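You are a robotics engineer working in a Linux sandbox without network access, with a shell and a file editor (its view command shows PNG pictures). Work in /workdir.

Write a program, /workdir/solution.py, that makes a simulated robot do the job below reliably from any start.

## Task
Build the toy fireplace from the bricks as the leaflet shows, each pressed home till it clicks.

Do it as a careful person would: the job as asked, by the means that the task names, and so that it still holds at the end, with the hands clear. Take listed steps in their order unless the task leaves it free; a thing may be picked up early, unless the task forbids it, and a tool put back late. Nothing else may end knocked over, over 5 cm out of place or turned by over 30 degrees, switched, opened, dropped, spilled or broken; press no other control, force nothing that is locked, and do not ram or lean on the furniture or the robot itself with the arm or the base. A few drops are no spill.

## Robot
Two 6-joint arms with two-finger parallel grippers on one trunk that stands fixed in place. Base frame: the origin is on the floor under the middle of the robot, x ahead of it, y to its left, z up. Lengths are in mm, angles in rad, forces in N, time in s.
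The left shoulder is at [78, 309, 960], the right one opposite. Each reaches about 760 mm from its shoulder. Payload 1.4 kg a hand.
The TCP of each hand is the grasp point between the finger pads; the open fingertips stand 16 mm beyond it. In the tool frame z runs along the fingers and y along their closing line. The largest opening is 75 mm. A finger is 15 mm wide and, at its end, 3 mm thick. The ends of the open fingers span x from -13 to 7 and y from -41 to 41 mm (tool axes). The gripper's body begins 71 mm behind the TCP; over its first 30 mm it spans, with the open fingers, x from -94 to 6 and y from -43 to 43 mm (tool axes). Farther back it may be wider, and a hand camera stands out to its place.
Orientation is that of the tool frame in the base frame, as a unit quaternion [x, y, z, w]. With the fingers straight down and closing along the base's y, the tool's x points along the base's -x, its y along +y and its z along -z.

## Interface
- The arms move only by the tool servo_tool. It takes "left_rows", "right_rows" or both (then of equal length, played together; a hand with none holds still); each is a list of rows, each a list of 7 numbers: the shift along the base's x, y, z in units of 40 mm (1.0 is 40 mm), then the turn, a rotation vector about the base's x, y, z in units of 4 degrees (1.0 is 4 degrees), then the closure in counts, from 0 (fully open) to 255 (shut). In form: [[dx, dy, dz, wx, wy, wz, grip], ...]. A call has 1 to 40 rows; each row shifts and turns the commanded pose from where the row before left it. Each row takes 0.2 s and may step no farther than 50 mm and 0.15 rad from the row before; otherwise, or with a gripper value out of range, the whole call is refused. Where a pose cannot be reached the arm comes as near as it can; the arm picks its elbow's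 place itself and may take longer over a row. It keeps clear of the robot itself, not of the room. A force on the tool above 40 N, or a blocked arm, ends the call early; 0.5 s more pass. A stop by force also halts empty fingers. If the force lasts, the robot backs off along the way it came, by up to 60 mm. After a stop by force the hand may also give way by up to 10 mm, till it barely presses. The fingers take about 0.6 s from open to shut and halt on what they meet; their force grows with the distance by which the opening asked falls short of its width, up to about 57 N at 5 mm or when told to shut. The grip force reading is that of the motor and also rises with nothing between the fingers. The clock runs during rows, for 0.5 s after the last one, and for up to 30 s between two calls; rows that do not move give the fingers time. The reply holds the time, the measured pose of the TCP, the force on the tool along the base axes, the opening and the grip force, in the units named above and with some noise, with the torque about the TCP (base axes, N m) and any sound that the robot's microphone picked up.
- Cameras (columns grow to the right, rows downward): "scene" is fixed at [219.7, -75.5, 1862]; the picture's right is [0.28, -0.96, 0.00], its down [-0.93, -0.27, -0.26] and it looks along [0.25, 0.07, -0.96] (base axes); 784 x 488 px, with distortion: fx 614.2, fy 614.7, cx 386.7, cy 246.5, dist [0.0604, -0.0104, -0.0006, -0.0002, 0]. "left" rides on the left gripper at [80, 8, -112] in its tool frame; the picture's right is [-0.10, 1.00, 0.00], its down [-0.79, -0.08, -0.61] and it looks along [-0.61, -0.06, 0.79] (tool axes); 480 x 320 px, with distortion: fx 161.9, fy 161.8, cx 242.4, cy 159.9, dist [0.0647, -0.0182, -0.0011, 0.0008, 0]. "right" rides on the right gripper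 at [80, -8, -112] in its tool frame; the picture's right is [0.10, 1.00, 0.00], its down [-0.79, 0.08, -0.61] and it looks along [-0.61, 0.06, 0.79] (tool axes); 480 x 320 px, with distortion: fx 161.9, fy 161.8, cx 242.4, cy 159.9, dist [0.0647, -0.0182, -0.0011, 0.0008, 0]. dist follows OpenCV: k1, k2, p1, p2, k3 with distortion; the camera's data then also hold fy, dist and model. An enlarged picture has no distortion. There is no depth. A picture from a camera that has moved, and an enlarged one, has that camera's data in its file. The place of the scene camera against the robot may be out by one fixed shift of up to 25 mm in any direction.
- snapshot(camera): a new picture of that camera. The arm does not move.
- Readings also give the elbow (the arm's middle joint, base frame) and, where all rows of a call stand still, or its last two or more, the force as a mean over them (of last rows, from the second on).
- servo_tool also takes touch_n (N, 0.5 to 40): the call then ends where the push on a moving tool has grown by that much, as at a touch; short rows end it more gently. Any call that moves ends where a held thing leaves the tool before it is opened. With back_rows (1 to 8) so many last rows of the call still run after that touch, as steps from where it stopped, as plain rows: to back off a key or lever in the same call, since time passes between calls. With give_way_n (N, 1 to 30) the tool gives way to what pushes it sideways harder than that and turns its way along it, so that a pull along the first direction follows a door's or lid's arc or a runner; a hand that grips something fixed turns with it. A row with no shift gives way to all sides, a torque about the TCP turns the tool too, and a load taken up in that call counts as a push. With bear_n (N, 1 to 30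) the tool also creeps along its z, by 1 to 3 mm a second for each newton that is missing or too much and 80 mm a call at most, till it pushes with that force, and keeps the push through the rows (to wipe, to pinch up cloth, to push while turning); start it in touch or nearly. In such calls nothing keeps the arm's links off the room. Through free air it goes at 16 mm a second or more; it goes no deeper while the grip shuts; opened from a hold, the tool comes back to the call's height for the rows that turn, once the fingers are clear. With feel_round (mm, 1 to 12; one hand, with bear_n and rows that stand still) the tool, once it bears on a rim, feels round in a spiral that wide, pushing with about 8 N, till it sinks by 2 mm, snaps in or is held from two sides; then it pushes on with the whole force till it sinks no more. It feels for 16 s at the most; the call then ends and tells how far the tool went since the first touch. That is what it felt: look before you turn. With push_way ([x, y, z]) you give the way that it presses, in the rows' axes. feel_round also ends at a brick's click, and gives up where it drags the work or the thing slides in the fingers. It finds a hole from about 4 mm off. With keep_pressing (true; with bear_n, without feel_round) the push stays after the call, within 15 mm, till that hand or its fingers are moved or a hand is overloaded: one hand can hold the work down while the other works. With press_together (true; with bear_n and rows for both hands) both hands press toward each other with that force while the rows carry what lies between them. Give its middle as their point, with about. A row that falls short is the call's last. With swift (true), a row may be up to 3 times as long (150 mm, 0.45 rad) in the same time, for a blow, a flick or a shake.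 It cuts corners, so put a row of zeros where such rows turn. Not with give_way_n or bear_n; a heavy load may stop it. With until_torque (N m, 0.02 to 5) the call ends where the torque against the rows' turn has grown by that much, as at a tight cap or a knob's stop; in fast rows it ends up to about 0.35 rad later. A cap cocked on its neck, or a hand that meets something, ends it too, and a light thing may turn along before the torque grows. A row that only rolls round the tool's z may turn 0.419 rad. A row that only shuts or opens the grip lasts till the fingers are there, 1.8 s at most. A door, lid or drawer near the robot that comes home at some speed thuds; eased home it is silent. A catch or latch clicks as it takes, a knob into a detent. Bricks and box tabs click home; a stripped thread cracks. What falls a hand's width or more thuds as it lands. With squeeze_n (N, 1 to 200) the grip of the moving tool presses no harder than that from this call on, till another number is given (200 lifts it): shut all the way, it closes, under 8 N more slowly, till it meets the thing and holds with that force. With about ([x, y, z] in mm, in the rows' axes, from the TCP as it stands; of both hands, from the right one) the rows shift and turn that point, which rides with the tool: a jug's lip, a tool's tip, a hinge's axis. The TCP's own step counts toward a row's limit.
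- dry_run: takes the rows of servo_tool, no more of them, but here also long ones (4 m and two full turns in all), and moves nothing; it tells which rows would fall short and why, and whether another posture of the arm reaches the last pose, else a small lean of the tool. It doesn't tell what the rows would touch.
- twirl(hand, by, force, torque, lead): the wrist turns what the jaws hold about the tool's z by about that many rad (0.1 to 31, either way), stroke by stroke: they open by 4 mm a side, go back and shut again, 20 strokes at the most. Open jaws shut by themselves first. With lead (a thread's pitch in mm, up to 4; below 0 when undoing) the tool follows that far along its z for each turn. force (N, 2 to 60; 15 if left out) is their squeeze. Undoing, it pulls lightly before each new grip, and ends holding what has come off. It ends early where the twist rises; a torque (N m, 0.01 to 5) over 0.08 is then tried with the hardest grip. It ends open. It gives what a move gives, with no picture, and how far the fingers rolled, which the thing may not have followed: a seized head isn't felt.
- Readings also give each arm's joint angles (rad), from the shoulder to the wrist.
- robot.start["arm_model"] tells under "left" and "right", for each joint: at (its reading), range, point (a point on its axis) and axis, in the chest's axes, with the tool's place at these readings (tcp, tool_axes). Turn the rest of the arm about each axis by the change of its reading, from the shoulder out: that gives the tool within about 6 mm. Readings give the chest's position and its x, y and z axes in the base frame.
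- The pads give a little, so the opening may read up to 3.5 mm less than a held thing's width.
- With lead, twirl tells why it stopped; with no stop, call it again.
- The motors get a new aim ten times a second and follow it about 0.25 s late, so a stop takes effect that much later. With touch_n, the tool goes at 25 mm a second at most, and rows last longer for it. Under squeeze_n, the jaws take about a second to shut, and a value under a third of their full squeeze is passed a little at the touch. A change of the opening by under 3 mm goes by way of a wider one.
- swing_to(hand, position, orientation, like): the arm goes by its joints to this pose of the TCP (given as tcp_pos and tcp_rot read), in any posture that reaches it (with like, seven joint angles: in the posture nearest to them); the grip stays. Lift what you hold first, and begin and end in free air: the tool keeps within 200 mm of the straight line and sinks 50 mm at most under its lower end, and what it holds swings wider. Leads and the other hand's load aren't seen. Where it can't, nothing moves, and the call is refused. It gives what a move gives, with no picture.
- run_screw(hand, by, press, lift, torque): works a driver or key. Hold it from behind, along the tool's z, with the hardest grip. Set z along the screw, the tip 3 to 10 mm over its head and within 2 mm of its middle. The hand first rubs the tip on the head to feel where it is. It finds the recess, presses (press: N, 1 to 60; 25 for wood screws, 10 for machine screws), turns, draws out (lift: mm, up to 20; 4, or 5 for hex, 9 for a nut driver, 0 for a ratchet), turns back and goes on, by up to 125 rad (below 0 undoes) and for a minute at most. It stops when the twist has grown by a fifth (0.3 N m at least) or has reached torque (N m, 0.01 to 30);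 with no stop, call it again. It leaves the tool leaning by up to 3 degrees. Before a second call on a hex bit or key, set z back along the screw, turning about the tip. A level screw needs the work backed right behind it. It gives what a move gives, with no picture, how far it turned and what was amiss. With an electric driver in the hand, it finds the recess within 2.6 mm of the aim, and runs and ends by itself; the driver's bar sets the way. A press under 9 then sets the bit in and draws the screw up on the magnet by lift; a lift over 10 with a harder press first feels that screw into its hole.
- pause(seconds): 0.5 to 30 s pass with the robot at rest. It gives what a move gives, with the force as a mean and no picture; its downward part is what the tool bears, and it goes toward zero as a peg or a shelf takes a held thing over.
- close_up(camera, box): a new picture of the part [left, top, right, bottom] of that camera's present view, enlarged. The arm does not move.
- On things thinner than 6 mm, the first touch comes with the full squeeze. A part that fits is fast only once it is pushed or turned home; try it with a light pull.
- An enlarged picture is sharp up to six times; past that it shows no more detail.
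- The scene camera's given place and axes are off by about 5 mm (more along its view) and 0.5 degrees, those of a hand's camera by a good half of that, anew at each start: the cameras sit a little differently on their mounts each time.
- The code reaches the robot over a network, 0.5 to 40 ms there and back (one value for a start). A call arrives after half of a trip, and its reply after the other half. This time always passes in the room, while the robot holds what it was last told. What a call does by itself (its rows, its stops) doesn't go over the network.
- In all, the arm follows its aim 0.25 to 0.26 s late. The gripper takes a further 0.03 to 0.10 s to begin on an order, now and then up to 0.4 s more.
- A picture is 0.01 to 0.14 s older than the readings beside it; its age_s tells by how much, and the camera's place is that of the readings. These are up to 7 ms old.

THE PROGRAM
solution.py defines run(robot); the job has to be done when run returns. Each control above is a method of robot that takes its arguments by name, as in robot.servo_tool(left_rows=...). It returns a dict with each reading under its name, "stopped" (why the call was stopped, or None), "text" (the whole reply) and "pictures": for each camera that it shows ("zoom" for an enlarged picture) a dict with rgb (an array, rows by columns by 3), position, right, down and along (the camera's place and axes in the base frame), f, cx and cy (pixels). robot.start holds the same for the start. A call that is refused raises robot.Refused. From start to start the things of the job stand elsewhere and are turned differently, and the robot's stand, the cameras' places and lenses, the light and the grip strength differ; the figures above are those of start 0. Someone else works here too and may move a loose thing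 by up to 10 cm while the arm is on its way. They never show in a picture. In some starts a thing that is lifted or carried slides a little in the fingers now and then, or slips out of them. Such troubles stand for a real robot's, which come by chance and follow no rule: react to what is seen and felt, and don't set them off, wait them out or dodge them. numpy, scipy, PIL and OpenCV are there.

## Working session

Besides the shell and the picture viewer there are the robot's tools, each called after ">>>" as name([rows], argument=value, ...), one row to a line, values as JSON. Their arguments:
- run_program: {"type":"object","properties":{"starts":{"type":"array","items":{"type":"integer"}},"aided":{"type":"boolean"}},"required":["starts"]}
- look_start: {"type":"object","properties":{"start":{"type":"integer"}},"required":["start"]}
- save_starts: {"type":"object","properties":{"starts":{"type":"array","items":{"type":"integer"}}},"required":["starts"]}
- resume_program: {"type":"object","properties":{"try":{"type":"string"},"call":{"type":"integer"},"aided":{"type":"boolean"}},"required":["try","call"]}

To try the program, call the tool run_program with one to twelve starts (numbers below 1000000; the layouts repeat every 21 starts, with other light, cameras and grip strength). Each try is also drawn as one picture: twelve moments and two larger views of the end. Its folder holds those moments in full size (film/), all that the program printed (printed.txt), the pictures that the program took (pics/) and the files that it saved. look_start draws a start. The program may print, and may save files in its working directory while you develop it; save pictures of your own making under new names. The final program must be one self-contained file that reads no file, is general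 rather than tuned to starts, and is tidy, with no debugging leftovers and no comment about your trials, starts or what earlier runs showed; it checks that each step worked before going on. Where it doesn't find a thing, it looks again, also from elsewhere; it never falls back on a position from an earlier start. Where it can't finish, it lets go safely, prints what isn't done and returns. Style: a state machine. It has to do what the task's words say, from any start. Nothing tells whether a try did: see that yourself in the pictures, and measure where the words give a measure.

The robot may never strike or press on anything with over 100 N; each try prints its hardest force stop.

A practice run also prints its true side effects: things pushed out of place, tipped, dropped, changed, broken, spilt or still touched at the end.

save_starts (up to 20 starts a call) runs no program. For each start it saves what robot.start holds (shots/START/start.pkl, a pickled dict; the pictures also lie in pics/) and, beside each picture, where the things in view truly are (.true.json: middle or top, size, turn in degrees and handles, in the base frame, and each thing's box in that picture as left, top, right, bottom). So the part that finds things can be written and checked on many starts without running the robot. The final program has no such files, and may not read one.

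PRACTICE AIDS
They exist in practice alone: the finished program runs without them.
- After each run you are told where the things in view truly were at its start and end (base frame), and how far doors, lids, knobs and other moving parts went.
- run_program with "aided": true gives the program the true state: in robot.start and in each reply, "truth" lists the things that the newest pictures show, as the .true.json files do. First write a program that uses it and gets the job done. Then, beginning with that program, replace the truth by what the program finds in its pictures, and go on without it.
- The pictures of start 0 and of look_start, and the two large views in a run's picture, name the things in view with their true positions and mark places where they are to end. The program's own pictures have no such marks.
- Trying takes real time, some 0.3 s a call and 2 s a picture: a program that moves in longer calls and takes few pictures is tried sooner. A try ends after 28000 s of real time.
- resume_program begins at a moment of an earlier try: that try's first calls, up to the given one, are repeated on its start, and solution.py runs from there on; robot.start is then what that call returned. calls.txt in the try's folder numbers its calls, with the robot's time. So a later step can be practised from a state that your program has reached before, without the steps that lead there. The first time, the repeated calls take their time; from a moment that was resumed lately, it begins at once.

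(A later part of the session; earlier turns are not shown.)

```bash
cd /workdir && cat src/c_vision.py src/e_table.py
```

```text
# ---------------------------------------------------------------- fitting models to pictures

class Picture:
    """An enlarged picture, which has no distortion."""

    def __init__(self, data):
        self.rgb = np.ascontiguousarray(data["rgb"])
        self.f, self.centre = float(data["f"]), np.array([data["cx"], data["cy"]]) - 0.5
        self.lens = np.array([[self.f, 0, self.centre[0]], [0, self.f, self.centre[1]], [0, 0, 1]])
        self.size = np.array(self.rgb.shape[1::-1])
        axes = Rotation.from_matrix(np.c_[data["right"], data["down"], data["along"]]).as_matrix()
        self.read = pose(data["position"], axes)
        self.soft = cv2.GaussianBlur(self.rgb.astype(np.float32), (0, 0), 0.7) + 20
        self._maps = None

    def edge_maps(self):
        """For eight directions of the normal, how plain an edge each pixel has."""
        if self._maps is None:
            dx, dy = (cv2.Sobel(np.log(self.soft), cv2.CV_32F, *way) / 8 for way in ((1, 0), (0, 1)))
            xx, yy, xy = (dx * dx).mean(2), (dy * dy).mean(2), (dx * dy).mean(2)
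            power = xx + yy + 1e-12
            plain = power / (power + 0.022 ** 2)
            maps = [plain * np.clip(((xx - yy) * np.cos(a) + 2 * xy * np.sin(a)) / power, -0.2, 1)
                    for a in np.arange(8, dtype=np.float32) * np.float32(np.pi / 4)]
            self._maps = np.array([cv2.GaussianBlur(m, (0, 0), 1.0) for m in maps])
            self._maps[:, [0, -1]] = self._maps[:, :, [0, -1]] = 0
        return self._maps

    def project(self, points):
        return self.centre + self.f * points[..., :2] / np.maximum(points[..., 2:], 1)

    def rays(self, pixels):
        flat = (np.asarray(pixels, float) - self.centre) / self.f
        return np.concatenate([flat, np.ones_like(flat[..., :1])], -1)

    def shows(self, pixels, border=2):
        return ((pixels > border) & (pixels < self.size - 1 - border)).all(-1)

    def slopes(self, pixels, normals, offsets):
        """The strength of an edge across each normal, at each offset along it."""
        along = normals[:, ::-1] * (-1, 1)
        change = level = 0
        for side, way in itertools.product((-1.3, 0, 1.3), (-1, 1)):
            at = (pixels + side * along)[:, None] + (offsets + way * 0.75)[None, :, None] * normals[:, None]
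            value = cv2.remap(self.soft, at.astype(np.float32), None, cv2.INTER_LINEAR, borderMode=cv2.BORDER_REPLICATE)
            change, level = change + way * value / 3, level + value / 6
        return norm(change / level.mean(1, keepdims=True)) / np.sqrt(3)


class Outline:
    """Points on the edges of a body that a picture should show; T takes the body's frame to the camera's."""

    def __init__(self, picture, edges, owner=None, on_stud=None):
        self.picture, self.points, self.tangents, self.owner = picture, edges[:, :3], edges[:, 3:], owner
        self.on_stud = np.zeros(len(edges), bool) if on_stud is None else on_stud

    def __len__(self):
        return len(self.points)

    def drawn(self, T):
        """The edge points in the camera's frame, their pixels, and the edges' normals in the picture."""
        seen = carry(T, self.points)
        pixels = self.picture.project(seen)
        along = unit(self.picture.project(seen + 0.1 * self.tangents @ T[:3, :3].T) - pixels)
        return seen, pixels, along[:, ::-1] * (-1, 1)

    def match(self, pixels, normals, reach):
        """For each point, the offset of the likeliest edge along its normal, and how plain that edge is."""
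        step = 0.5 if reach < 4 else 1.0
        offsets = np.arange(-np.ceil(reach) - step, np.ceil(reach) + 1.5 * step, step)
        s = self.picture.slopes(pixels, normals, offsets)
        before, here, after = s[:, :-2], s[:, 1:-1], s[:, 2:]
        plain = here ** 2 / (here ** 2 + 0.03 ** 2) * ((here >= before) & (here > after))
        best = (plain * np.sqrt(here) * np.exp(-(offsets[1:-1] / reach) ** 2)).argmax(1)
        pick = np.arange(len(s)), best
        bend = np.minimum(before[pick] - 2 * here[pick] + after[pick], -1e-9)
        return offsets[1:-1][best] + step * np.clip((before[pick] - after[pick]) / (2 * bend), -0.5, 0.5), plain[pick]

    def support(self, T):
        """For each point, from 0 to 1, how well the picture bears it out."""
        _, pixels, normals = self.drawn(T)
        offset, plain = self.match(pixels, normals, 2)
        return plain * np.exp(-0.5 * (offset / 1.0) ** 2)

    def refine(self, T, reaches, spread, prior=None):
        """Draws the edges onto the picture's. The spread (mm, rad) ties the pose to the prior."""
        prior = T if prior is None else prior
        stiffness = np.diag(1 / np.asarray(spread, float) ** 2)
        for reach in reaches:
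            seen, pixels, normals = self.drawn(T)
            offset, plain = self.match(pixels, normals, reach)
            pull = np.c_[normals, -dot(normals, seen[:, :2]) / seen[:, 2]] * (self.picture.f / seen[:, 2:])
            pull = pull @ T[:3, :3]
            J = np.c_[pull, np.cross(self.points, pull)]
            strayed, change = to_twist(inv(prior) @ T), np.zeros(6)
            for scale in (reach / 2, reach / 3, reach / 4):
                scale = max(scale, 0.6)
                weight = plain / (1 + ((offset - J @ change) / scale) ** 2) / (3 * scale) ** 2
                self.information = J.T @ (J * weight[:, None]) + stiffness
                change = np.linalg.solve(self.information, J.T @ (weight * offset) - stiffness @ strayed)
            T = T @ from_twist(change)
        return T

    def search(self, T, span, step, turns=(0,), axes=(0, 1, 5), count=1):
        """The best poses on a grid of shifts along two axes and turns about a third (numbered as in a twist)."""
        maps = self.picture.edge_maps()
        grid = np.arange(-int(span / step), int(span / step) + 1) * step
        shifts = np.stack(np.meshgrid(grid, grid, indexing="ij"), -1).reshape(-1, 2).astype(np.float32)
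        chosen = np.concatenate([group[np.linspace(0, len(group) - 1, min(len(group), 170)).astype(int)]
                                 for group in (np.flatnonzero(self.on_stud), np.flatnonzero(~self.on_stud))])
        found = []
        for angle in turns:
            spun = from_twist(np.eye(6)[axes[2]] * angle)
            seen, _, normals = (values[chosen] for values in self.drawn(T @ spun))
            ways = np.round(np.arctan2(normals[:, 1], normals[:, 0]) / np.pi * len(maps)).astype(int) % len(maps)
            moved = seen.astype(np.float32) + (shifts @ T[:3, list(axes[:2])].T.astype(np.float32))[:, None]
            u, v = np.clip(self.picture.project(moved) + 0.5, 0, self.picture.size - 1).astype(int).T
            score = maps[ways[:, None], v, u].mean(0)
            peaks = np.flatnonzero(score >= cv2.dilate(score.reshape(len(grid), -1), np.ones((5, 5))).ravel())
            for k in peaks[np.argsort(-score[peaks])[:count]]:
                found.append((score[k], T @ pose(shifts[k] @ np.eye(3)[list(axes[:2])]) @ spun))
        return [T for _, T in sorted(found, key=lambda item: -item[0])[:count]]


def trace(picture, parts, T, screens=(), margin=1.5):
    """The outline of rigidly joined bricks, (shape, place) each; T takes their frame to the camera's."""
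    eye = inv(T)[:3, 3]
    edges, owner, on_stud = [], [], []
    for index, (shape, place) in enumerate(parts):
        own, flags = shape.edges, shape.on_stud
        if shape.form == "round":
            side = unit(np.cross(carry(inv(place), eye), UP)) * shape.half[0]
            own = np.vstack([own] + [line_samples(s * side, s * side + UP * shape.height, 0.8) for s in (-1, 1)])
            flags = np.r_[flags, np.zeros(len(own) - len(flags), bool)]
        edges.append(np.c_[carry(place, own[:, :3]), own[:, 3:] @ place[:3, :3].T])
        owner.append(np.full(len(own), index))
        on_stud.append(flags)
    edges, owner, on_stud = np.vstack(edges), np.concatenate(owner), np.concatenate(on_stud)
    seen = carry(T, edges[:, :3])
    keep = np.flatnonzero((seen[:, 2] > 20) & picture.shows(picture.project(seen), 4))
    bodies = [(solid.moved(T @ place), -0.12) for shape, place in parts for solid in shape.solids]
    for solid, grown in [(screen, margin) for screen in screens] + bodies:
        keep = keep[~solid.hides(seen[keep], grown)]
    studs = np.vstack([carry(place, shape.studs) for shape, place in parts])
    keep = keep[~behind_studs(edges[keep, :3], eye, studs)]
    return Outline(picture, edges[keep], owner[keep], on_stud[keep])


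def behind_studs(points, eye, studs):
    hidden = np.zeros(len(points), bool)
    for level in np.unique(studs[:, 2].round(1)):
        row = studs[np.abs(studs[:, 2] - level) < 0.1]
        near = np.flatnonzero((points[:, 2] < level + STUD_HEIGHT - 0.2) & (points[:, 2] > level - 25))
        p = points[near]
        run = (eye - p)[:, :2] / np.maximum(eye[2] - p[:, 2:], 1)
        to = row[None, :, :2] - p[:, None, :2]
        rise = dot(to, run[:, None]) / np.maximum(dot(run, run), 1e-9)[:, None]
        rise = np.clip(rise, np.maximum(level - p[:, 2:], 0), level + STUD_HEIGHT - p[:, 2:])
        hidden[near] |= (norm(to - rise[..., None] * run[:, None]) < STUD_RADIUS - 0.1).any(1)
    return hidden


def fingertip_edges(side, width):
    """The outline of the end of one finger as the hand's camera sees it, in the tool frame."""
    strokes = [((6, 2.9, 14.5), (6, 7.6, -11.5), 1.0), ((6, 0.7, 16), (6, 2.2, 16), 0.1),
               ((5, 0, 16.3), (-6, 0, 16.3), 0.5)]
    place = lambda p: np.array([p[0], side * (width / 2 + p[1]), p[2]])
    return np.vstack([line_samples(place(a), place(b), spacing) for a, b, spacing in strokes])


def find_fingers(picture, mount, width):
    """The camera's true pose on the hand, from where it sees the fingertips; None if they are not plain."""
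    T, rows, sums = inv(mount), [], []
    for side in (-1, 1):
        outline = Outline(picture, fingertip_edges(side, width))
        tip = np.array([6, side * (width / 2 + 1.5), 16])
        ray = unit(carry(outline.search(T, 9, 0.2)[0], tip))
        across = np.eye(3) - np.outer(ray, ray)
        rows.append(across)
        sums.append(-across @ T[:3, :3] @ tip)
    T = pose(np.linalg.lstsq(np.vstack(rows), np.concatenate(sums), rcond=None)[0], T[:3, :3])
    outline = Outline(picture, np.vstack([fingertip_edges(side, width) for side in (-1, 1)]))
    T = outline.refine(T, (5, 3, 2, 2), (3, 3, 3, 0.003, 1e-4, 0.003))
    if outline.support(T).mean() > 0.6 and norm(inv(T)[:3, 3] - mount[:3, 3]) < 14:
        return inv(T)
    return None


def green_mask(rgb):
    r, g, b = np.moveaxis(cv2.GaussianBlur(rgb, (0, 0), 1).astype(np.float32), 2, 0)
    mask = ((g > 1.25 * r + 3) & (g > 1.3 * b + 3) & (g * g > 2.2 * r * b)).astype(np.uint8)
    return cv2.morphologyEx(mask, cv2.MORPH_CLOSE, np.ones((3, 3)))


def on_level(picture, camera, pixels, z):
    """Where the rays through the pixels meet the level z."""
    rays = picture.rays(pixels) @ camera[:3, :3].T
    return camera[:3, 3] + rays * ((z - camera[2, 3]) / np.minimum(rays[..., 2:], -1e-3))


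def find_base(picture, camera, screens, built=()):
    """The base plate's pose in the camera's frame, from its colour and corners; None if not seen."""
    count, labels, stats, _ = cv2.connectedComponentsWithStats(green_mask(picture.rgb))
    level = camera[2, 3] - 300
    corners = np.c_[np.array([(-1, -1), (1, -1), (1, 1), (-1, 1)]) * (BASE.half + 1), np.full(4, 4.0)]
    for label in 1 + np.argsort(-stats[1:, cv2.CC_STAT_AREA])[:2]:
        hull = cv2.convexHull(cv2.findNonZero((labels == label).astype(np.uint8)))
        if len(hull) < 5:
            continue
        flat = on_level(picture, camera, hull[:, 0], level)[:, :2].astype(np.float32)
        middle, size, angle = cv2.minAreaRect(flat)
        if not 1.25 * min(size) < max(size) < 2.2 * min(size):
            continue
        T = inv(camera) @ shift(*middle, level) @ turn(z=(angle + 90 * (size[0] < size[1])) * DEG)
        T[:3, 3] *= (2 * BASE.half.sum() + 4) / sum(size)
        T = T @ shift(z=-4)
        quad = cv2.approxPolyN(hull.astype(np.float32), 4).reshape(-1, 2).astype(float)
        drawn = picture.project(carry(T, corners))
        quad = min((np.roll(quad[::way], k, 0) for k in range(4) for way in (1, -1)),
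                   key=lambda q: norm(q - drawn).sum())
        _, spin, place = cv2.solvePnP(corners, quad, picture.lens, None, to_twist(T)[3:].copy(), T[:3, 3].copy(), True)
        for T in (from_twist(np.r_[place.ravel(), spin.ravel()]), T):
            fit = max((fit_parts(picture, parts_of(built), T @ twin, screens, 5, (30, 30, 30, 0.3, 0.3, 0.3), (7, 6, 5, 4))
                       for twin in BASE.twins[:2 if built else 1]), key=lambda fit: fit.quality)
            if fit.quality > 0.7 and lean_of(camera @ fit.T) < 12 * DEG:
                return fit.T
    return None


class Fit:
    def __init__(self, T, outline):
        self.T, self.outline = T, outline
        self.support = outline.support(T) if len(outline) > 20 else np.zeros(len(outline))
        self.quality = self.support.mean() if len(outline) > 20 else 0.0


def fit_parts(picture, parts, T, screens, span, spread, reaches=(5, 4), turns=(0,), axes=(0, 1, 5), count=1):
    """Searches round the pose T, then refines the best finds; gives the one the picture bears out best."""
    outline = trace(picture, parts, T, screens)
    if len(outline) <= 20:
        return Fit(T, outline)
    if parts[0][0].form == "round":
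        turns, spread = (0,), np.r_[spread[:5], 1e-4]
    step = max(1.5 * carry(T, outline.points)[:, 2].mean() / picture.f, span / 25)
    fits = []
    for start in outline.search(T, span, step, turns, axes, count) if span else [T]:
        guess = start
        for stage in (tuple(reaches) + (3,), (3, 2, 2, 1.5)):
            outline = trace(picture, parts, guess, screens)
            if len(outline) > 20:
                guess = outline.refine(guess, stage, spread, start)
        fits.append(Fit(guess, outline))
    return max(fits, key=lambda fit: fit.quality)


# ---------------------------------------------------------------- the table and what lies on it

def tint(rgb):
    """A colour without its brightness."""
    logs = np.log(np.asarray(rgb, float) + 8)
    return logs - logs.mean(-1, keepdims=True)


def disc(radius):
    return cv2.getStructuringElement(cv2.MORPH_ELLIPSE, (2 * int(round(radius)) + 1,) * 2)


def silhouette(picture, solids, grow=0):
    """The pixels that the solids (camera frame) cover."""
    mask = np.zeros(picture.rgb.shape[:2], np.uint8)
    for solid in solids:
        if solid.corners[:, 2].max() > 20:
            pixels = np.clip(picture.project(solid.corners), -30000, 30000)
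            cv2.fillConvexPoly(mask, cv2.convexHull(pixels.round().astype(np.int32)), 1)
    return cv2.dilate(mask, disc(grow))


def colour_round(picture, T):
    """The table's colour round the base plate, which has the pose T in the camera's frame."""
    outer, inner = (silhouette(picture, [Solid(carry(T, BASE.corners * scale))]) for scale in (1.5, 1.15))
    return np.median(picture.rgb[outer > inner], 0)


def bare_table(picture, colour):
    """The pixels of the large smooth regions that have the table's tint."""
    logs = np.log(cv2.GaussianBlur(picture.soft, (0, 0), 0.9))
    steep = np.sqrt(sum(cv2.Sobel(logs, cv2.CV_32F, *way) ** 2 for way in ((1, 0), (0, 1))).mean(2)) / 8
    off = norm(tint(cv2.GaussianBlur(picture.rgb, (0, 0), 1.5)) - tint(colour))
    smooth = cv2.morphologyEx(((steep < 0.028) & (off < 0.14)).astype(np.uint8), cv2.MORPH_OPEN, disc(2))
    count, labels, stats, _ = cv2.connectedComponentsWithStats(smooth, connectivity=4)
    large = [k for k in range(1, count) if stats[k, cv2.CC_STAT_AREA] > 3000 and np.median(off[labels == k]) < 0.07]
    return cv2.dilate(np.isin(labels, large).astype(np.uint8), disc(1))


class Piece:
    """A loose brick and its pose."""

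    def __init__(self, shape, place):
        self.shape, self.place, self.failures = shape, place, 0

    @property
    def middle(self):
        return carry(self.place, self.shape.middle)


class Table:
    """A map of where the table's top was seen."""

    CELL, SIZE = 2.5, (480, 880)

    def __init__(self, level):
        self.level = level
        self.frame = shift(0, -self.CELL * self.SIZE[1] / 2, level) @ np.diag([self.CELL, self.CELL, 1, 1])
        self.top = self.bare = np.zeros(self.SIZE[::-1], np.uint8)
        self.fence, self.inset = np.zeros((0, 3)), np.zeros(self.top.shape)

    def places(self, mask):
        return carry(self.frame, np.c_[columns, rows, 0 * rows])

    def flat(self, picture, camera, mask):
        """A mask of the picture, laid on the map."""
        H = picture.lens @ (inv(camera) @ self.frame)[:3][:, [0, 1, 3]]
        ahead = H[2, 0] * np.arange(self.SIZE[0]) + H[2, 1] * np.arange(self.SIZE[1])[:, None] + H[2, 2] > 0
        return cv2.warpPerspective(mask, H, self.SIZE, flags=cv2.WARP_INVERSE_MAP | cv2.INTER_NEAREST) * ahead

    def add(self, pictures, camera, screens, colour, known):
        """Enters pictures from one place. Gives the middle and radius of each small patch that is not explained."""
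        bare, hidden, viewed = (np.zeros_like(self.top) for _ in range(3))
        solids = screens + [shape.hull.moved(inv(camera) @ place) for shape, place in known]
        for picture in pictures:
            hand = silhouette(picture, screens, 4)
            bare |= self.flat(picture, camera, bare_table(picture, colour) & ~hand)
            hidden |= self.flat(picture, camera, silhouette(picture, solids, 4))
            viewed |= self.flat(picture, camera, 1 - hand)
        self.top, self.bare = self.top | bare, cv2.erode(bare, disc(2))
        patches = cv2.morphologyEx(bare, cv2.MORPH_CLOSE, disc(40 / self.CELL)) & viewed & ~bare & ~hidden
        count, labels = cv2.connectedComponents(cv2.morphologyEx(patches, cv2.MORPH_OPEN, disc(2)))
        found = [self.places(labels == k) for k in range(1, count)]
        return [(p.mean(0), norm(p - p.mean(0)).max()) for p in found if len(p) * self.CELL ** 2 > 200]

    def lacks(self, piece, camera):
        """Whether the last pictures showed bare table where they should have shown the piece."""
        rays = carry(piece.place, piece.shape.skin) - camera[:3, 3]
        return self.bare[self.cells(camera[:3, 3] + rays * (self.level - camera[2, 3]) / rays[:, 2:])].mean() > 0.8

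    def outline(self, base):
        """Finds the table's edges. All but the near one count as a fence: the leaflet or a wall may stand there."""
        corners = carry(np.linalg.inv(self.frame) @ base, BASE.corners * 1.3)[:, :2].astype(np.int32)
        cv2.fillConvexPoly(self.top, cv2.convexHull(corners), 1)
        top = cv2.morphologyEx(self.top, cv2.MORPH_CLOSE, disc(40 / self.CELL))
        labels = cv2.connectedComponents(top)[1]
        top = (labels == labels[tuple(corners.mean(0).astype(int)[::-1])]).astype(np.uint8)
        self.inset = cv2.distanceTransform(top, cv2.DIST_L2, 5) * self.CELL
        soft = cv2.GaussianBlur(top.astype(np.float32), (0, 0), 8)
        rim = top > cv2.erode(top, disc(1))
        outward = -unit(np.stack(np.gradient(soft)[::-1] + (0 * soft,), -1)[rim])
        far = np.flatnonzero(outward[:, 0] > -0.5)[::3]
        self.fence = np.vstack([self.places(rim)[far] + height * (UP + 0.2 * outward[far] * (1, 0, 0))
                                for height in (5, 25, 50, 80, 110, 140, 170, 200, 230)])

    def cells(self, points):
        cells = carry(np.linalg.inv(self.frame), points)[..., :2].round().astype(int)
        cells = np.clip(cells, 0, np.array(self.SIZE) - 1)
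        return cells[..., 1], cells[..., 0]


def find_studs(picture, T, span, screens):
    """The tops of the upright studs round the pose T (camera frame), in groups that lie on one grid."""
    outline = Outline(picture, np.vstack([ring_samples(0 * UP, r, 16) for r in (STUD_BORE, STUD_RADIUS)]))
    finds = outline.search(T, span, max(norm(T[:3, 3]) / picture.f, span / 110), count=60)
    finds = [outline.refine(find, (2, 2), (2, 2, 1e-3, 1e-4, 1e-4, 1e-4)) for find in finds]
    hidden, studs = silhouette(picture, screens), []
    for support, stud in sorted(((outline.support(find).mean(), find[:3, 3]) for find in finds), key=lambda s: -s[0]):
        pixel = picture.project(stud)
        if (support > 0.62 and picture.shows(pixel) and not hidden[int(pixel[1]), int(pixel[0])]
                and all(norm(stud - other) > 10 for other in studs)):
            studs.append(stud)
    studs = np.reshape(studs, (-1, 3))
    count, labels = connected_components(np.abs(norm(studs[:, None] - studs) - PITCH) < 1.6)
    return [studs[labels == k] for k in range(count)]


def poses_on(shape, studs):
    """The upright poses of a shape that account for most of the studs (their tops), and for most of its own."""
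    nearest = studs[np.abs(norm(studs - studs[0]) - PITCH).argmin()] - studs[0]
    own, found = shape.studs + UP * STUD_HEIGHT, []
    for yaw, first in itertools.product(np.arange(0, shape.period - 0.1, np.pi / 2), own):
        T = shift(*studs[0]) @ turn(z=np.arctan2(nearest[1], nearest[0]) + yaw) @ shift(*-first)
        mine, seen = np.nonzero(norm(carry(T, own)[:, None] - studs) < 5)
        if len(mine) >= max(0.6 * len(own), 0.65 * len(studs)):
            a, b = own[mine] - own[mine].mean(0), studs[seen] - studs[seen].mean(0)
            spin = turn(z=np.arctan2(np.cross(a, b)[:, 2].sum(), dot(a, b).sum()))
            found.append((len(mine), shift(*studs[seen].mean(0)) @ spin @ shift(*-own[mine].mean(0))))
    return [T for count, T in found if count == max(count for count, _ in found)]


def identify(picture, camera, screens, colour, place, span):
    """The bricks that stand upright on the table within the span of the place."""
    bare = bare_table(picture, colour) > 0
    table = np.median(picture.rgb[bare], 0) if bare.any() else colour
    view, found = inv(camera), []
    for studs in find_studs(picture, view @ shift(*place + UP * 17), span, screens):
        rims = studs[:, None] + ring_samples(0 * UP, (STUD_BORE + STUD_RADIUS) / 2, 12)[:, :3] @ view[:3, :3].T
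        columns, rows = np.clip(picture.project(rims.reshape(-1, 3)).round(), 0, picture.size - 1).astype(int).T
        rgb, options = np.median(picture.rgb[rows, columns], 0), []
        seen = np.r_[tint(rgb) - tint(table), np.log((rgb.mean() + 8) / (table.mean() + 8))]
        for shape in KINDS:
            unlike = norm((seen - shape.colour) * (1, 1, 1, 0.4)) / (0.15 + 0.2 * norm(shape.colour))
            tops = on_level(picture, camera, picture.project(studs), place[2] + shape.height + STUD_HEIGHT)
            for T in poses_on(shape, tops) if unlike < 1 else ():
                fit = fit_parts(picture, alone(shape), view @ T, screens, 0, (4, 4, 4, 0.01, 0.01, 0.1), (4, 4))
                if fit.quality > 0.65:
                    options.append(((fit.support - 0.5).sum() * (1 - 0.4 * unlike), shape, fit))
        if options:
            _, shape, fit = max(options, key=lambda option: option[0])
            surround = carry(fit.T, shape.hull.corners + 7 * unit(shape.hull.corners * (1, 1, 0)))
            if (picture.shows(picture.project(surround)).all()
                    and len(fit.outline) > 0.9 * len(trace(picture, alone(shape), fit.T))
                    and np.abs(carry(camera @ fit.T, shape.corners) - place)[:, :2].max() < span):
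                found.append(Piece(shape, levelled(camera @ fit.T, place[2])))
    return found
```

```bash
cd /workdir && cat src/f_plan.py; cat exp/cfg.py exp/dbg.py; cat tr.sh lg.sh
```

```text
# ---------------------------------------------------------------- planning

LEAD_IN = 3.2
HOVER = 32.0
NEVER = 1e6
TRUNK_FRONT = 150.0


class Grasp:
    """The hand's pose on a brick. It is tilted about the closing line, toward the camera's side if positive."""

    def __init__(self, spin, tilt, place, width, cost=0.0, firm=True):
        self.spin, self.tilt, self.width, self.firm = spin, tilt, width, firm
        self.cost = cost + (tilt / 30) ** 2
        self.tool = (shift(*place) @ turn(z=spin * DEG) @ shift(z=7 * abs(np.sin(tilt * DEG)))
                     @ turn(y=-tilt * DEG) @ FINGERS_DOWN @ shift(z=-TIP))


@functools.lru_cache(None)
def grasps_of(shape):
    """The ways to hold an upright brick by its sides, without those that its symmetry repeats.

    A hold by the ends of a long brick, or by the low front of a sloped one, does for shifting it but is not firm.
    """
    found = []
    for spin, tilt in itertools.product(range(0, round(shape.period / DEG), 90), (0, 10, -10, 20, -20, 30, 40)):
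        width = 2 * shape.half[1 - spin // 90 % 2]
        by_front = shape.form == "slope" and spin % 180 > 0
        heights = ((3.0, 0),) if shape.height == PLATE or by_front else ((7.5, 0), (12.8, 0.8))
        offsets = (0, 3.5, -3.5) if shape is WHITE else (0, 6, -6)
        if shape.form == "round":
            heights, offsets = ((9.5, 0),), (-1.5,)
        if width < 50 and not by_front:
            for offset, (height, cost) in itertools.product(offsets, heights):
                place = carry(turn(z=spin * DEG), (offset, 0, height))
                found.append(Grasp(spin, tilt, place, width, cost + abs(offset) / 20))
        elif width < WIDEST - 10:
            found.append(Grasp(spin, tilt, UP * heights[0][0], width, 2, firm=False))
    return found


def on_tiptoe(spin, tilt, place, width, cost):
    """A grasp in which the lowest parts of the fingertips, rather than their middles, are at the place."""
    return Grasp(spin, tilt, place + carry(turn(z=spin * DEG), (4.5 * np.sign(tilt), 0, 0)), width, cost)


@functools.lru_cache(None)
def presses_of(shape):
    """The ways to stand the fingertips on a brick's studs, each with the point that they bear on."""
    found, tops = [], shape.studs + UP * STUD_HEIGHT
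    for spin, tilt in itertools.product(range(0, 360, 15 if shape.form == "round" else 90), (0, 10, -10, 20, 30)):
        across = tops[:, spin // 90 % 2]
        rows = [tops[across == line] for line in np.unique(across)]
        width = {1: 0, 3: 2 * PITCH - 3}.get(len(rows[0]), PITCH - 3)
        for studs in rows + [tops] * (tilt == 0 and len(rows) % 2 == 0):
            found.append((on_tiptoe(spin, tilt, studs.mean(0), width, 0.5 * (width == 0)), studs.mean(0)))
    return found


STUD_GRIPS = [on_tiptoe(spin, tilt, (x, y, PLATE + 0.6), PITCH + 2 * STUD_RADIUS, np.hypot(x, y) / 60)
              for spin in range(0, 360, 90) for tilt in (0, 10, 20, 30, 40)
              for x, y in (itertools.product((-56, -24, 24, 56), (-32, 0, 32)) if spin % 180 == 0
                           else itertools.product((-64, -32, 0, 32, 64), (-40, -8, 8, 40)))]


@functools.lru_cache(None)
def berth_of(goal, built):
    """The sidestep that keeps a brick farthest from its neighbours on its way down, and the gap that it leaves."""
    points = skin_of(parts_of(built))
    points = points[points[:, 2] > goal.place[2, 3] + 5]
    options = []
    for step in 2.8 * np.array(list(itertools.product((0, 1, -1), (0, 1, -1), (0,)))):
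        beside = np.abs(carry(inv(shift(*step) @ goal.place), points)[:, :2]) - goal.shape.half
        options.append((step, beside.max(1).min(initial=3.2)))
    return max(options, key=lambda option: option[1] - 0.1 * norm(option[0]))


def headroom(goal, built):
    """How high over its goal a brick is clear of all that is built."""
    top = max(place[2, 3] + shape.height for shape, place in parts_of(built)) + STUD_HEIGHT
    return top + 14 - goal.place[2, 3]


def blindness(shape, place, tool, things):
    """A cost for how much the things hide a brick from the camera of a hand at this pose."""
    view = shift(*-carry(tool, (80, 0, -112)))
    tops = carry(view @ place, (shape.studs[:, None] + COMPASS * 6).reshape(-1, 3) + UP * STUD_HEIGHT)
    return 12 * np.any([kind.hull.moved(view @ T).hides(tops, -0.5) for kind, T in things], 0).mean()


@functools.lru_cache(None)
def fittings(goal, built):
    """The holds with which the hand fits in at a goal: grasps, the brick's poses, openings to let go, and costs."""
    points, (sidestep, berth), found = skin_of(parts_of(built)), berth_of(goal, built), []
    for grasp, twin in itertools.product(grasps_of(goal.shape), goal.shape.twins):
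        tool = shift(z=LEAD_IN * (goal.shape is HEARTH)) @ goal.place @ twin @ grasp.tool
        for spare, cost in ((9, 0), (5, 0.7)) if grasp.firm and grasp.tilt <= 30 else ():
            gap = clearance(tool, (grasp.width, grasp.width + spare), points, 0)
            if gap > 1.4 and clearance(shift(*sidestep + 9 * UP) @ tool, (grasp.width,), points, 0) > 1.4:
                cost += 5 * (berth < 2) + grasp.cost + (grasp.tilt / 20) ** 2 + max(0, 3 - gap) / 2
                cost += blindness(goal.shape, goal.place, tool, parts_of(built))
                found.append((grasp, goal.place @ twin, grasp.width + spare, cost))
                break
    return sorted(found, key=lambda item: item[-1])


def fits_in(move, built):
    """Whether the hand, as it now holds the piece, has room to set it on its studs."""
    tool = shift(z=LEAD_IN) @ move.target @ inv(move.held)
    return clearance(tool, (move.grasp.width,), skin_of(parts_of(built)), 0) > 0.3


def strain(arm, tools, rise=HOVER):
    """The cost of reaching each pose from above; it grows toward the ends of the arm's reach, and where it failed."""
    room = np.minimum(arm.room(tools), arm.room(shift(z=rise) @ tools))
    rear = (tools[..., 0, :3] @ np.vstack([PALM.corners, BOOM.corners]).T).min(-1) + tools[..., 0, 3]
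    usable = (room > 0.05) & (tools[..., 1, 3] * arm.outward > -150) & (rear > TRUNK_FRONT)
    misses = sum(((tools[..., :3, :3] * missed[:3, :3]).sum((-1, -2)) > 2.7)
                 & (norm(tools[..., :2, 3] - missed[:2, 3]) < 30) for missed in arm.missed)
    return np.where(usable, np.clip(0.2 - room, 0, 1) * 5 + 2.0 * misses ** 2, NEVER)


def at_spots(spots, yaws):
    poses = np.tile(np.array([turn(z=yaw) for yaw in yaws]), (len(spots), 1, 1, 1))
    poses[..., :3, 3] = spots[:, None]
    return poses


class Move:
    """One arm takes a piece from its pose to a target; with a goal, that target is on the base plate."""

    def __init__(self, arm, piece, grasp, start, opening, target, release, goal=None):
        self.arm, self.piece, self.grasp, self.start, self.opening = arm, piece, grasp, start, opening
        self.target, self.release, self.goal = target, release, goal
        self.held, self.holding, self.placed = None, False, False
        self.carrier, self.presses, self.chances, self.cocked = arm, [], 7, np.zeros(2)


class Site:
    """What is known of the table, the base plate and the bricks, and the moves that this allows."""

    def __init__(self, arms, base):
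        self.arms, self.table, self.plate = arms, Table(base[2, 3]), Piece(BASE, base)
        self.built, self.loose, self.doubts = [], [], []

    def model(self):
        return [(shape, self.plate.place @ place) for shape, place in parts_of(self.built)]

    def when_needed(self, kind):
        """The site as it will be when the last brick of this kind is fetched."""
        site, last = copy.copy(self), max(k for k, goal in enumerate(GOALS) if goal.shape is kind)
        site.built = list(dict.fromkeys(self.built + GOALS[:last]))
        site.loose = [piece for piece in self.loose if any(goal.shape is piece.shape for goal in GOALS[last:])]
        return site

    def things(self, but=None):
        loose = [(piece.shape, piece.place) for piece in self.loose if piece is not but]
        return loose if but is self.plate else self.model() + loose

    def in_sight(self, piece, tool):
        """Whether the camera of a hand at this pose sees all of the loose piece past the model."""
        return not blindness(piece.shape, shift(z=-piece.shape.height) @ piece.place, tool, self.model()[1:])

    def obstacles(self, but=None):
        return np.vstack([skin_of(self.things(but)), self.table.fence])

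    def topmost(self):
        """The bricks of the model that bear no other."""
        def bears(goal, other):
            studs = carry(inv(other.place) @ goal.place, goal.shape.studs)
            return other.shape.hull.gap(studs + UP).min() < 0

        return [goal for goal in self.built if not any(bears(goal, other) for other in self.built if other is not goal)]

    def loose_for(self, goal):
        return [piece for piece in self.loose if piece.shape is goal.shape]

    def spare(self, kind):
        """How many more loose bricks of this kind are known than are still needed."""
        needed = [goal.shape for goal in GOALS if goal not in self.built]
        return sum(piece.shape is kind for piece in self.loose) - needed.count(kind)

    def missing(self):
        return [kind for kind in KINDS if self.spare(kind) < 0]

    def enter(self, piece):
        skin = carry(piece.place, piece.shape.skin)
        self.loose = [other for other in self.loose if other.shape.hull.gap(carry(inv(other.place), skin)).min() > -2]
        self.loose.append(piece)
        self.doubts = [doubt for doubt in self.doubts if norm(doubt - piece.middle) > 30]

    def doubt(self, place):
        """Notes a place for a closer look, unless a known brick accounts for it."""
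        if all(norm(place - other) > 30 for other in self.doubts + [piece.middle for piece in self.loose]):
            self.doubts.append(place)

    def lose(self, piece):
        if piece in self.loose:
            self.loose.remove(piece)
        self.doubts.append(np.r_[piece.middle[:2], self.table.level])

    def outlook(self, bases):
        """For poses of the base plate, the cost of building the rest there, and the goal to go on with at the first."""
        @functools.lru_cache(None)
        def cost(goal, built):
            best, tried = np.full(len(bases), NEVER), set()
            for grasp, place, _, own in fittings(goal, built):
                kind = grasp.tilt, round(yaw_of(place @ turn(z=grasp.spin * DEG)) / (45 * DEG))
                todo = best > own
                if kind not in tried and todo.any():
                    tried.add(kind)
                    reach = np.min([strain(arm, bases[todo] @ (place @ grasp.tool), headroom(goal, built))
                                    for arm in self.arms], 0)
                    best[todo] = np.minimum(best[todo], own + reach)
            return best

        total, next_goal, built = 0, None, frozenset(self.built)
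        for step in LEAFLET:
            orders = list(itertools.permutations([goal for goal in step if goal not in built]))
            if orders[0]:
                costs = np.array([sum(cost(goal, built.union(order[:k])) for k, goal in enumerate(order))
                                  for order in orders])
                total, next_goal = total + costs.min(0), next_goal or orders[costs[:, 0].argmin()][0]
            built = built.union(step)
        return total, next_goal

    def picks(self, pieces, onward):
        """The ways to take up one of the pieces, cheapest first, given the onward cost for each arm and grasp."""
        options = []
        for piece, ((arm, grasp), later) in itertools.product(pieces, onward.items()):
            starts = piece.place @ piece.shape.twins
            costs = strain(arm, starts @ grasp.tool) + grasp.cost + later + piece.failures
            options += [(cost, arm, piece, grasp, start) for cost, start in zip(costs, starts) if cost < NEVER]
        points = {piece: self.obstacles(piece) for piece in pieces}
        for cost, arm, piece, grasp, start in sorted(options, key=lambda option: option[0])[:400]:
            for spare, margin in ((18, 4), (10, 2)) if self.in_sight(piece, start @ grasp.tool) else ():
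                opening = min(grasp.width + spare, WIDEST)
                if clearance(start @ grasp.tool, (grasp.width, opening), points[piece], self.table.level) > margin:
                    yield cost, Move(arm, piece, grasp, start, opening, None, min(grasp.width + 12, WIDEST))
                    break

    def at_hand(self, piece):
        return any(self.picks([piece], dict.fromkeys(itertools.product(self.arms, grasps_of(piece.shape)), 0)))

    def shut_off(self, piece):
        """Whether no hand will get at the piece when its turn comes, should the model creep a little toward it."""
        site = self.when_needed(piece.shape)
        site.plate = Piece(BASE, shift(*12 * unit((piece.middle - self.plate.middle)[:2])) @ self.plate.place)
        return not site.at_hand(piece)

    def free_spots(self, piece, keep_out=None):
        """Places on the table with room for the piece, and a cost for how cramped each is."""
        spots = self.table.places((self.table.inset > piece.shape.radius + 14)
                                  & (np.indices(self.table.top.shape) % 8 == 0).all(0))
        spots = spots[np.min([norm(spots[:, :2] - arm.chain.foot) for arm in self.arms], 0) < 570]
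        points = self.obstacles(piece) if keep_out is None else np.vstack([self.obstacles(), keep_out])
        berth = cKDTree(points[:, :2]).query(spots[:, :2])[0] - piece.shape.radius
        return spots[berth > 14], np.clip(45 - berth[berth > 14], 0, None) / 30

    def reach_map(self, shape, spots):
        """For each arm and grasp, the cost of reaching the shape at each spot, twin and yaw; and those poses."""
        poses = at_spots(spots, np.arange(24) * 15 * DEG).reshape(len(spots), len(shape.twins), -1, 4, 4)
        plain = {}
        for arm, grasp in itertools.product(self.arms, grasps_of(shape)):
            if (arm, grasp.spin, grasp.tilt) not in plain:
                cost = strain(arm, poses @ grasp.tool)
                plain[arm, grasp.spin, grasp.tilt] = np.where(cost < 0.4, 2 * cost, NEVER)
        return {(arm, grasp): plain[arm, grasp.spin, grasp.tilt]
                for arm in self.arms for grasp in grasps_of(shape)}, poses

    def set_down(self, piece, onward=None, keep_out=None):
        """The cheapest move that puts the piece down where it can be taken on; its cost comes first."""
        spots, cramped = self.free_spots(piece, keep_out)
        if not len(spots):
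            return NEVER, None
        reach, poses = self.reach_map(piece.shape, spots)
        ahead = self.when_needed(piece.shape)
        points = np.vstack([self.obstacles(piece), skin_of(ahead.model())])
        detour = (2.5 + cramped + norm(spots - piece.middle) / 500 + norm(spots - self.plate.middle) / 500)[:, None]

        def posed(hold, spot, yaw):
            place = poses[spot, reach[hold][spot, :, yaw].argmin(), yaw]
            there, tool = Piece(piece.shape, place), place @ hold[1].tool
            if (clearance(tool, (hold[1].width, hold[1].width + 18), points, self.table.level) > 7
                    and ahead.in_sight(there, tool) and not self.shut_off(there)):
                return place
            return None

        for _ in range(2):
            takers = [hold for hold, cost in (onward or {}).items() if cost < NEVER]
            later = np.array([reach[hold].min(1) + hold[1].cost + onward[hold] for hold in takers] or [0 * detour])
            totals = {hold: cost.min(1) + later.min(0) + detour for hold, cost in reach.items()}
            onward = {hold: total.min() for hold, total in totals.items()}
            for cost, move in itertools.islice(self.picks([piece], onward), 8):
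                total = totals[move.arm, move.grasp]
                for spot, yaw in zip(*np.unravel_index(np.argsort(total, axis=None)[:80], total.shape)):
                    if total[spot, yaw] >= NEVER:
                        break
                    move.target = posed((move.arm, move.grasp), spot, yaw)
                    if move.target is not None and (
                            not takers or posed(takers[later[:, spot, yaw].argmin()], spot, yaw) is not None):
                        return cost, move
        return NEVER, None

    def fetch(self, goal):
        """The next move on the cheapest way of a loose brick to the goal; None if there is none."""
        pieces, ends, onward = self.loose_for(goal), {}, {}
        for (grasp, place, release, cost), arm in itertools.product(fittings(goal, frozenset(self.built)), self.arms):
            cost = cost + strain(arm, self.plate.place @ place @ grasp.tool, headroom(goal, self.built))
            if cost < onward.get((arm, grasp), NEVER):
                onward[arm, grasp], ends[arm, grasp] = cost, (place, release, goal)
        best = next(self.picks(pieces, onward), (NEVER, None))
        if best[1]:
            best[1].target, best[1].release, best[1].goal = ends[best[1].arm, best[1].grasp]
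        if onward and best[0] > min(onward.values()) + 3.5:
            best = min([best] + [self.set_down(piece, onward) for piece in pieces], key=lambda item: item[0])
        return best[1]

    def in_the_way(self, piece, target):
        """The outline that a piece sweeps on its slide to the target, and the other pieces within it."""
        way = [between(piece.place, target, t) for t in np.linspace(0, 1, 9)]
        swept = Solid(np.vstack([carry(place, piece.shape.corners * (1, 1, 40) - 20 * UP) for place in way[1:]]))
        blockers = [other for other in self.loose + [self.plate]
                    if other is not piece and swept.gap(carry(other.place, other.shape.skin)).min() < 7]
        return skin_of([(piece.shape, place) for place in way]), blockers

    def better_place(self, away_from=None):
        """The move that slides the base plate to where the rest is cheapest to build; its cost comes first."""
        base, grid = self.plate.place, np.arange(-200, 201, 20)
        spots = base[:3, 3] + np.array([(x, y, 0) for x in grid for y in grid])
        if away_from:
            spots = spots[norm(spots - away_from.middle) > norm(base[:3, 3] - away_from.middle) + 35]
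        spots = spots[np.min([norm(spots[:, :2] - arm.chain.foot) for arm in self.arms], 0) < 540]
        yaws = np.arange(-45, 46, 15) * DEG
        targets = at_spots(spots, yaw_of(base) + yaws).reshape(-1, 4, 4)
        costs = (4 + norm(spots - base[:3, 3])[:, None] / 40 + np.abs(yaws) * 3).ravel()
        corners = np.array([carry(target, BASE.corners) for target in targets])
        keep = self.table.inset[self.table.cells(corners)].min(1) > 18
        targets, costs = targets[keep], costs[keep]
        if not len(targets):
            return NEVER, None
        costs = costs + np.min([self.outlook(targets @ twin)[0] for twin in BASE.twins[:1 if self.built else 2]], 0)
        chosen = [k for k in np.argsort(costs)[:150] if costs[k] < NEVER]
        ranked = sorted((costs[k] + 2.5 * len(self.in_the_way(self.plate, targets[k])[1]), k) for k in chosen)
        points = np.vstack([self.obstacles(self.plate), skin_of(self.model()[1:])])
        grips = [grasp for grasp in STUD_GRIPS if clearance(base @ grasp.tool, (30,), points, self.table.level) > 4]
        tools, own = np.array([grasp.tool for grasp in grips]), np.array([grasp.cost for grasp in grips])
        for cost, k in ranked if grips else ():
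            reach = np.array([strain(arm, base @ tools) + strain(arm, targets[k] @ tools) + own for arm in self.arms])
            if reach.min() < NEVER:
                arm, grip = np.unravel_index(reach.argmin(), reach.shape)
                return cost, Move(self.arms[arm], self.plate, grips[grip], base, 28.2, targets[k], 29.0)
        return NEVER, None

    def raking(self, piece):
        """The next move toward drawing a piece nearer under the closed fingertips; None if there is none."""
        options, points, rest = [], self.obstacles(piece), copy.copy(self)
        rest.loose = [other for other in self.loose if other is not piece]
        top = carry(piece.place, piece.shape.hull.corners)
        top = np.r_[top[top[:, 2] > top[:, 2].max() - 2, :2].mean(0), top[:, 2].max()]
        for arm, veer, share in itertools.product(self.arms, range(-60, 61, 20), (1, 0.5)):
            out = top[:2] - arm.chain.foot
            facing = shift(*top) @ turn(z=np.arctan2(out[1], out[0]))
            pull = shift(*(facing @ turn(z=veer * DEG))[:3, 0] * -share * np.clip(norm(out) - 590, 50, 130))
            end, cost = pull @ piece.place, None
            for tilt, roll in itertools.product(range(20, 61, 5), (90, -90)):
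                tool = facing @ shift(x=4) @ turn(y=-tilt * DEG) @ turn(z=roll * DEG) @ FINGERS_DOWN @ shift(z=-TIP)
                way = np.array([between(tool, pull @ tool, t) for t in (0, 0.5, 1)])
                own = strain(arm, way[::2], 20).sum() + tilt / 15
                if own < NEVER and min(clearance(shift(z=4) @ T, (0,), points, self.table.level) for T in way) > 3:
                    if cost is None:
                        blockers = self.in_the_way(piece, end)[1]
                        cost = NEVER * (self.plate in blockers) + 3 * len(blockers) + abs(veer) / 40 + 3 * (1 - share)
                        cost += 2 * (not rest.at_hand(Piece(piece.shape, end)))
                    grasp = Grasp(0, 0, (0, 0, 0), 0)
                    grasp.tool = inv(piece.place) @ tool
                    own += cost + 5 * (not self.in_sight(piece, tool))
                    options.append((own, Move(arm, piece, grasp, piece.place, 0, end, 0)))
        best = [move for cost, move in sorted(options, key=lambda option: option[0])[:3] if cost < NEVER]
        return first_of(map(self.cleared, best))

    def pressing(self, move):
        """The arm, and the pose of its fingertips, with which to push the piece home: on its high side if it is cocked."""
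        points, options = skin_of(parts_of(self.built)), []
        high = unit(move.cocked) * min(150 * norm(move.cocked), 12)
        for arm, (grasp, point) in itertools.product(self.arms, presses_of(move.goal.shape)):
            tool = self.plate.place @ move.target @ grasp.tool
            cost = strain(arm, tool, headroom(move.goal, self.built)) + grasp.cost + 2 * (arm is not move.arm)
            cost += norm(point[:2] - high) / 3 + 1.5 * move.presses.count(grasp)
            if cost < NEVER and clearance(move.target @ grasp.tool, (grasp.width,), points, 0) > 2:
                cost += blindness(move.goal.shape, move.target, move.target @ grasp.tool, parts_of(self.built))
                options.append((cost + 0.3 * norm(to_twist(inv(arm.tool) @ tool)[3:]), arm, grasp))
        if not options:
            raise Trouble(f"no fingertip gets onto the {move.goal.shape.name}")
        return min(options, key=lambda option: option[0])[1:]

    def cleared(self, slide):
        """The slide if its way is free, else a move that takes a brick out of its way."""
        swept, blockers = self.in_the_way(slide.piece, slide.target)
        return self.set_down(blockers[0], keep_out=swept)[1] if blockers else slide

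    def bring_in(self, piece):
        """A move that helps to get at a piece that no hand can take up: it is raked, or the base plate makes room."""
        move = self.raking(piece)
        if move is None and norm(piece.middle - self.plate.middle) < 200:
            slide = self.better_place(away_from=piece)[1]
            return slide and self.cleared(slide)
        return move

    def make_room(self):
        """A move that takes a brick off the part of the table where one arm hands over to the other."""
        spots = self.table.places(self.table.inset > 40)
        middle = spots[np.max([norm(spots[:, :2] - arm.chain.foot) for arm in self.arms], 0).argmin()]
        zone = spots[norm(spots - middle) < 90]
        crowd = sorted(self.loose, key=lambda piece: norm(piece.middle - middle))
        return first_of(self.set_down(piece, keep_out=zone)[1] for piece in crowd if norm(piece.middle - middle) < 100)

    def next_move(self):
        """What to do next toward the leaflet's next brick; None if nothing helps."""
        if not self.built:
            ways = self.plate.place @ BASE.twins
            self.plate.place = ways[np.argmin(self.outlook(ways)[0] - ways[:, 0, 1])]
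        (cost,), goal = self.outlook(self.plate.place[None])
        if cost > (NEVER if self.built else 10):
            better, slide = self.better_place()
            move = self.cleared(slide) if better < cost else None
            if move:
                return move
        return (first_of(self.set_down(piece)[1] or self.bring_in(piece) for piece in self.loose if self.shut_off(piece))
                or self.fetch(goal)
                or first_of(self.bring_in(piece) for piece in self.loose_for(goal) if not self.at_hand(piece))
                or self.make_room())
CFG['limit']=19; CFG['calls']=1200; CFG['setbacks']=9
import traceback,builtins
LOG=open('log.txt','w'); CFG=dict(limit=19,calls=1600)
def say(*a): builtins.print(*a,file=LOG,flush=True)
import sys
def print(*a):
    say('!!',*a)
    if sys.exc_info()[0] not in (None,Trouble): say('!! EXC',traceback.format_exc()[-1200:])
def f1(v,n=1): return '['+' '.join('%.*f'%(n,x) for x in np.ravel(v))+']'
FITS=[]
_fit_parts=fit_parts
def fit_parts(*a,**k):
    f=_fit_parts(*a,**k); FITS.append(f); return f
def hook(cls,name,after,always=False):
    old=getattr(cls,name)
    def new(self,*a,**k):
        r=None
        try:
            r=old(self,*a,**k); return r
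        finally:
            try: after(self,r,*a,**k)
            except Stop: raise
            except Exception: say('hook',traceback.format_exc())
    setattr(cls,name,new)
class Stop(BaseException): pass
def N(): return len(REC.log)
def shot(tag,n):
    if not FITS: return ''
    fs=[f for f in FITS[-n:] if f.outline.picture is FITS[-1].outline.picture]; del FITS[:]
    draw(fs,'%04d_%s'%(N(),tag),1.5); return f1([f.quality for f in fs],2)
def a_state(name):
    def f(b,r):
        m=b.move; del FITS[:]
        say('%d %s -> %s'%(N(),name.upper(),r and r.name))
        if name=='choose' and m: say('=====',len(b.site.built),m.piece.shape.name,m.arm.side,'spin',m.grasp.spin,'tilt',m.grasp.tilt,f1(carry(m.grasp.tool,UP*TIP)),f1(tw(m.start)[[0,1,5]],0),'GOAL' if m.goal else f1(tw(m.target)[[0,1,5]],0))
        if name=='calibrate': say('  base',f1(tw(b.base)))
        if name in('survey','search') and b.site: say('  loose',len(b.site.loose),'missing',[k.name for k in b.site.missing()],'doubts',[f1(d[:2],0) for d in b.site.doubts])
        if name=='choose' and b.site: SNAP.append((N(),snapshot(b)))
        if name=='check' and r is State.CHOOSE and b.site and len(b.site.built)>=CFG['limit'] and CFG['limit']<19: raise Stop
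        if N()>CFG['calls'] or b.setbacks>CFG.get('setbacks',99): raise Stop
    return f
SNAP=[]
def snapshot(b):
    s=b.site
    return dict(arms={a.side:(a.errors,a.eye,a.table_colour,a.opening) for a in b.arms},top=np.packbits(s.table.top),level=s.table.level,plate=s.plate.place,built=[GOALS.index(g) for g in s.built],loose=[(KINDS.index(p.shape),p.place) for p in s.loose])
for s_ in State:
    if s_.name!='DONE': hook(Builder,s_.name.lower(),a_state(s_.name.lower()))
hook(Builder,'sight',lambda b,r,*a,**k: say('   ',N(),'sight',shot('sight',1),f1(tw(inv(b.move.start)@b.move.arm.tool@inv(b.move.grasp.tool))),'z %.1f'%(b.move.start[2,3]-b.site.table.level)))
hook(Builder,'gauge',lambda b,r,*a,**k: say('   ',N(),'gauge',shot('gauge',3),r is not None and f1(r,2),f1(tw(inv(b.base)@b.move.arm.tool@b.move.held@inv(b.move.target))[3:]),'F %.0f'%b.move.arm.force[2],f1(tw(b.base)[[0,1,2]]),'%.1f'%(yaw_of(b.base)/DEG),*(['H',f1(tw(b.move.grasp.tool@b.move.held))] if b.move.holding else [])))
hook(Builder,'look_at_model',lambda b,r,*a,**k: say('   ',N(),'model',shot('model',1),f1(tw(b.base)[:3]),'%.1f'%(yaw_of(b.base)/DEG)))
hook(Builder,'nudge',lambda b,r,off,p: say('   ',N(),'nudge',f1(off,2),'%.1f'%norm(off)))
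hook(Builder,'push_home',lambda b,r,k: say('   ',N(),'rock' if k else 'push',b.latched,['click'] if b.clicked else []))
hook(Builder,'look_in_hand',lambda b,r,*a,**k: say('   ',N(),'hand',shot('hand',1) if FITS else '',f1(tw(b.move.grasp.tool@b.move.held)),'w',b.move.arm.width))
def a_play(a,r,*x,**k):
    e=[l for l in extra(REC.log[-1][2]['text']) if not l.startswith('stops so far')]
    if e and e!=['heard: click']: say('    play',N(),a.side,e)
hook(Arm,'play',a_play)
_identify=identify
def identify(p,cam,sc,col,place,*a,**k):
    r=_identify(p,cam,sc,col,place,*a,**k); say('    ',N(),'id',f1(place[:2],0),*[(x.shape.name,f1(tw(x.place)[[0,1,2,5]])) for x in r]); IDS.append((N(),cam,[(s.corners,s.planes) for s in sc],col,place)); return r
IDS=[]
def run(robot):
    global REC
    REC=Rec(robot); b=Builder(REC); t=time.time()
    try: b.run()
    except Stop: pass
    except Exception: builtins.print(traceback.format_exc()[-900:])
    finally:
        REC.save(); pickle.dump((SNAP,IDS),open('snap.pkl','wb'))
        builtins.print('built',b.site and len(b.site.built),'latched',b.latched,'finished',b.finished,'calls',N(),'real %.0f'%(time.time()-t))
#!/bin/bash
# tr.sh run from to : compact insertion trace
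./lg.sh $1 $2 $3 | grep '=====\|gauge\|nudge\|push\|rock\|play\|->\|!!' | sed -e 's/ H .*//' -e 's/gauge \[[^]]*\]//' -e 's/ \.00\] \.[0-9]$/]/' | awk '/nudge|push|rock/{$1="";printf "%s ",$0;next}{print}' | cut -c1-150
#!/bin/bash
# lg.sh run from to : log lines between call numbers
awk -v a=$2 -v b=$3 '{n=$1+0; if(n>0) c=n; if(c>=a&&c<=b) print}' /workdir/runs/$1/log.txt | sed -e 's/^ */ /' -e 's/-0\.0\b/0/g' -e 's/\b0\.\([0-9]\)/.\1/g'
```

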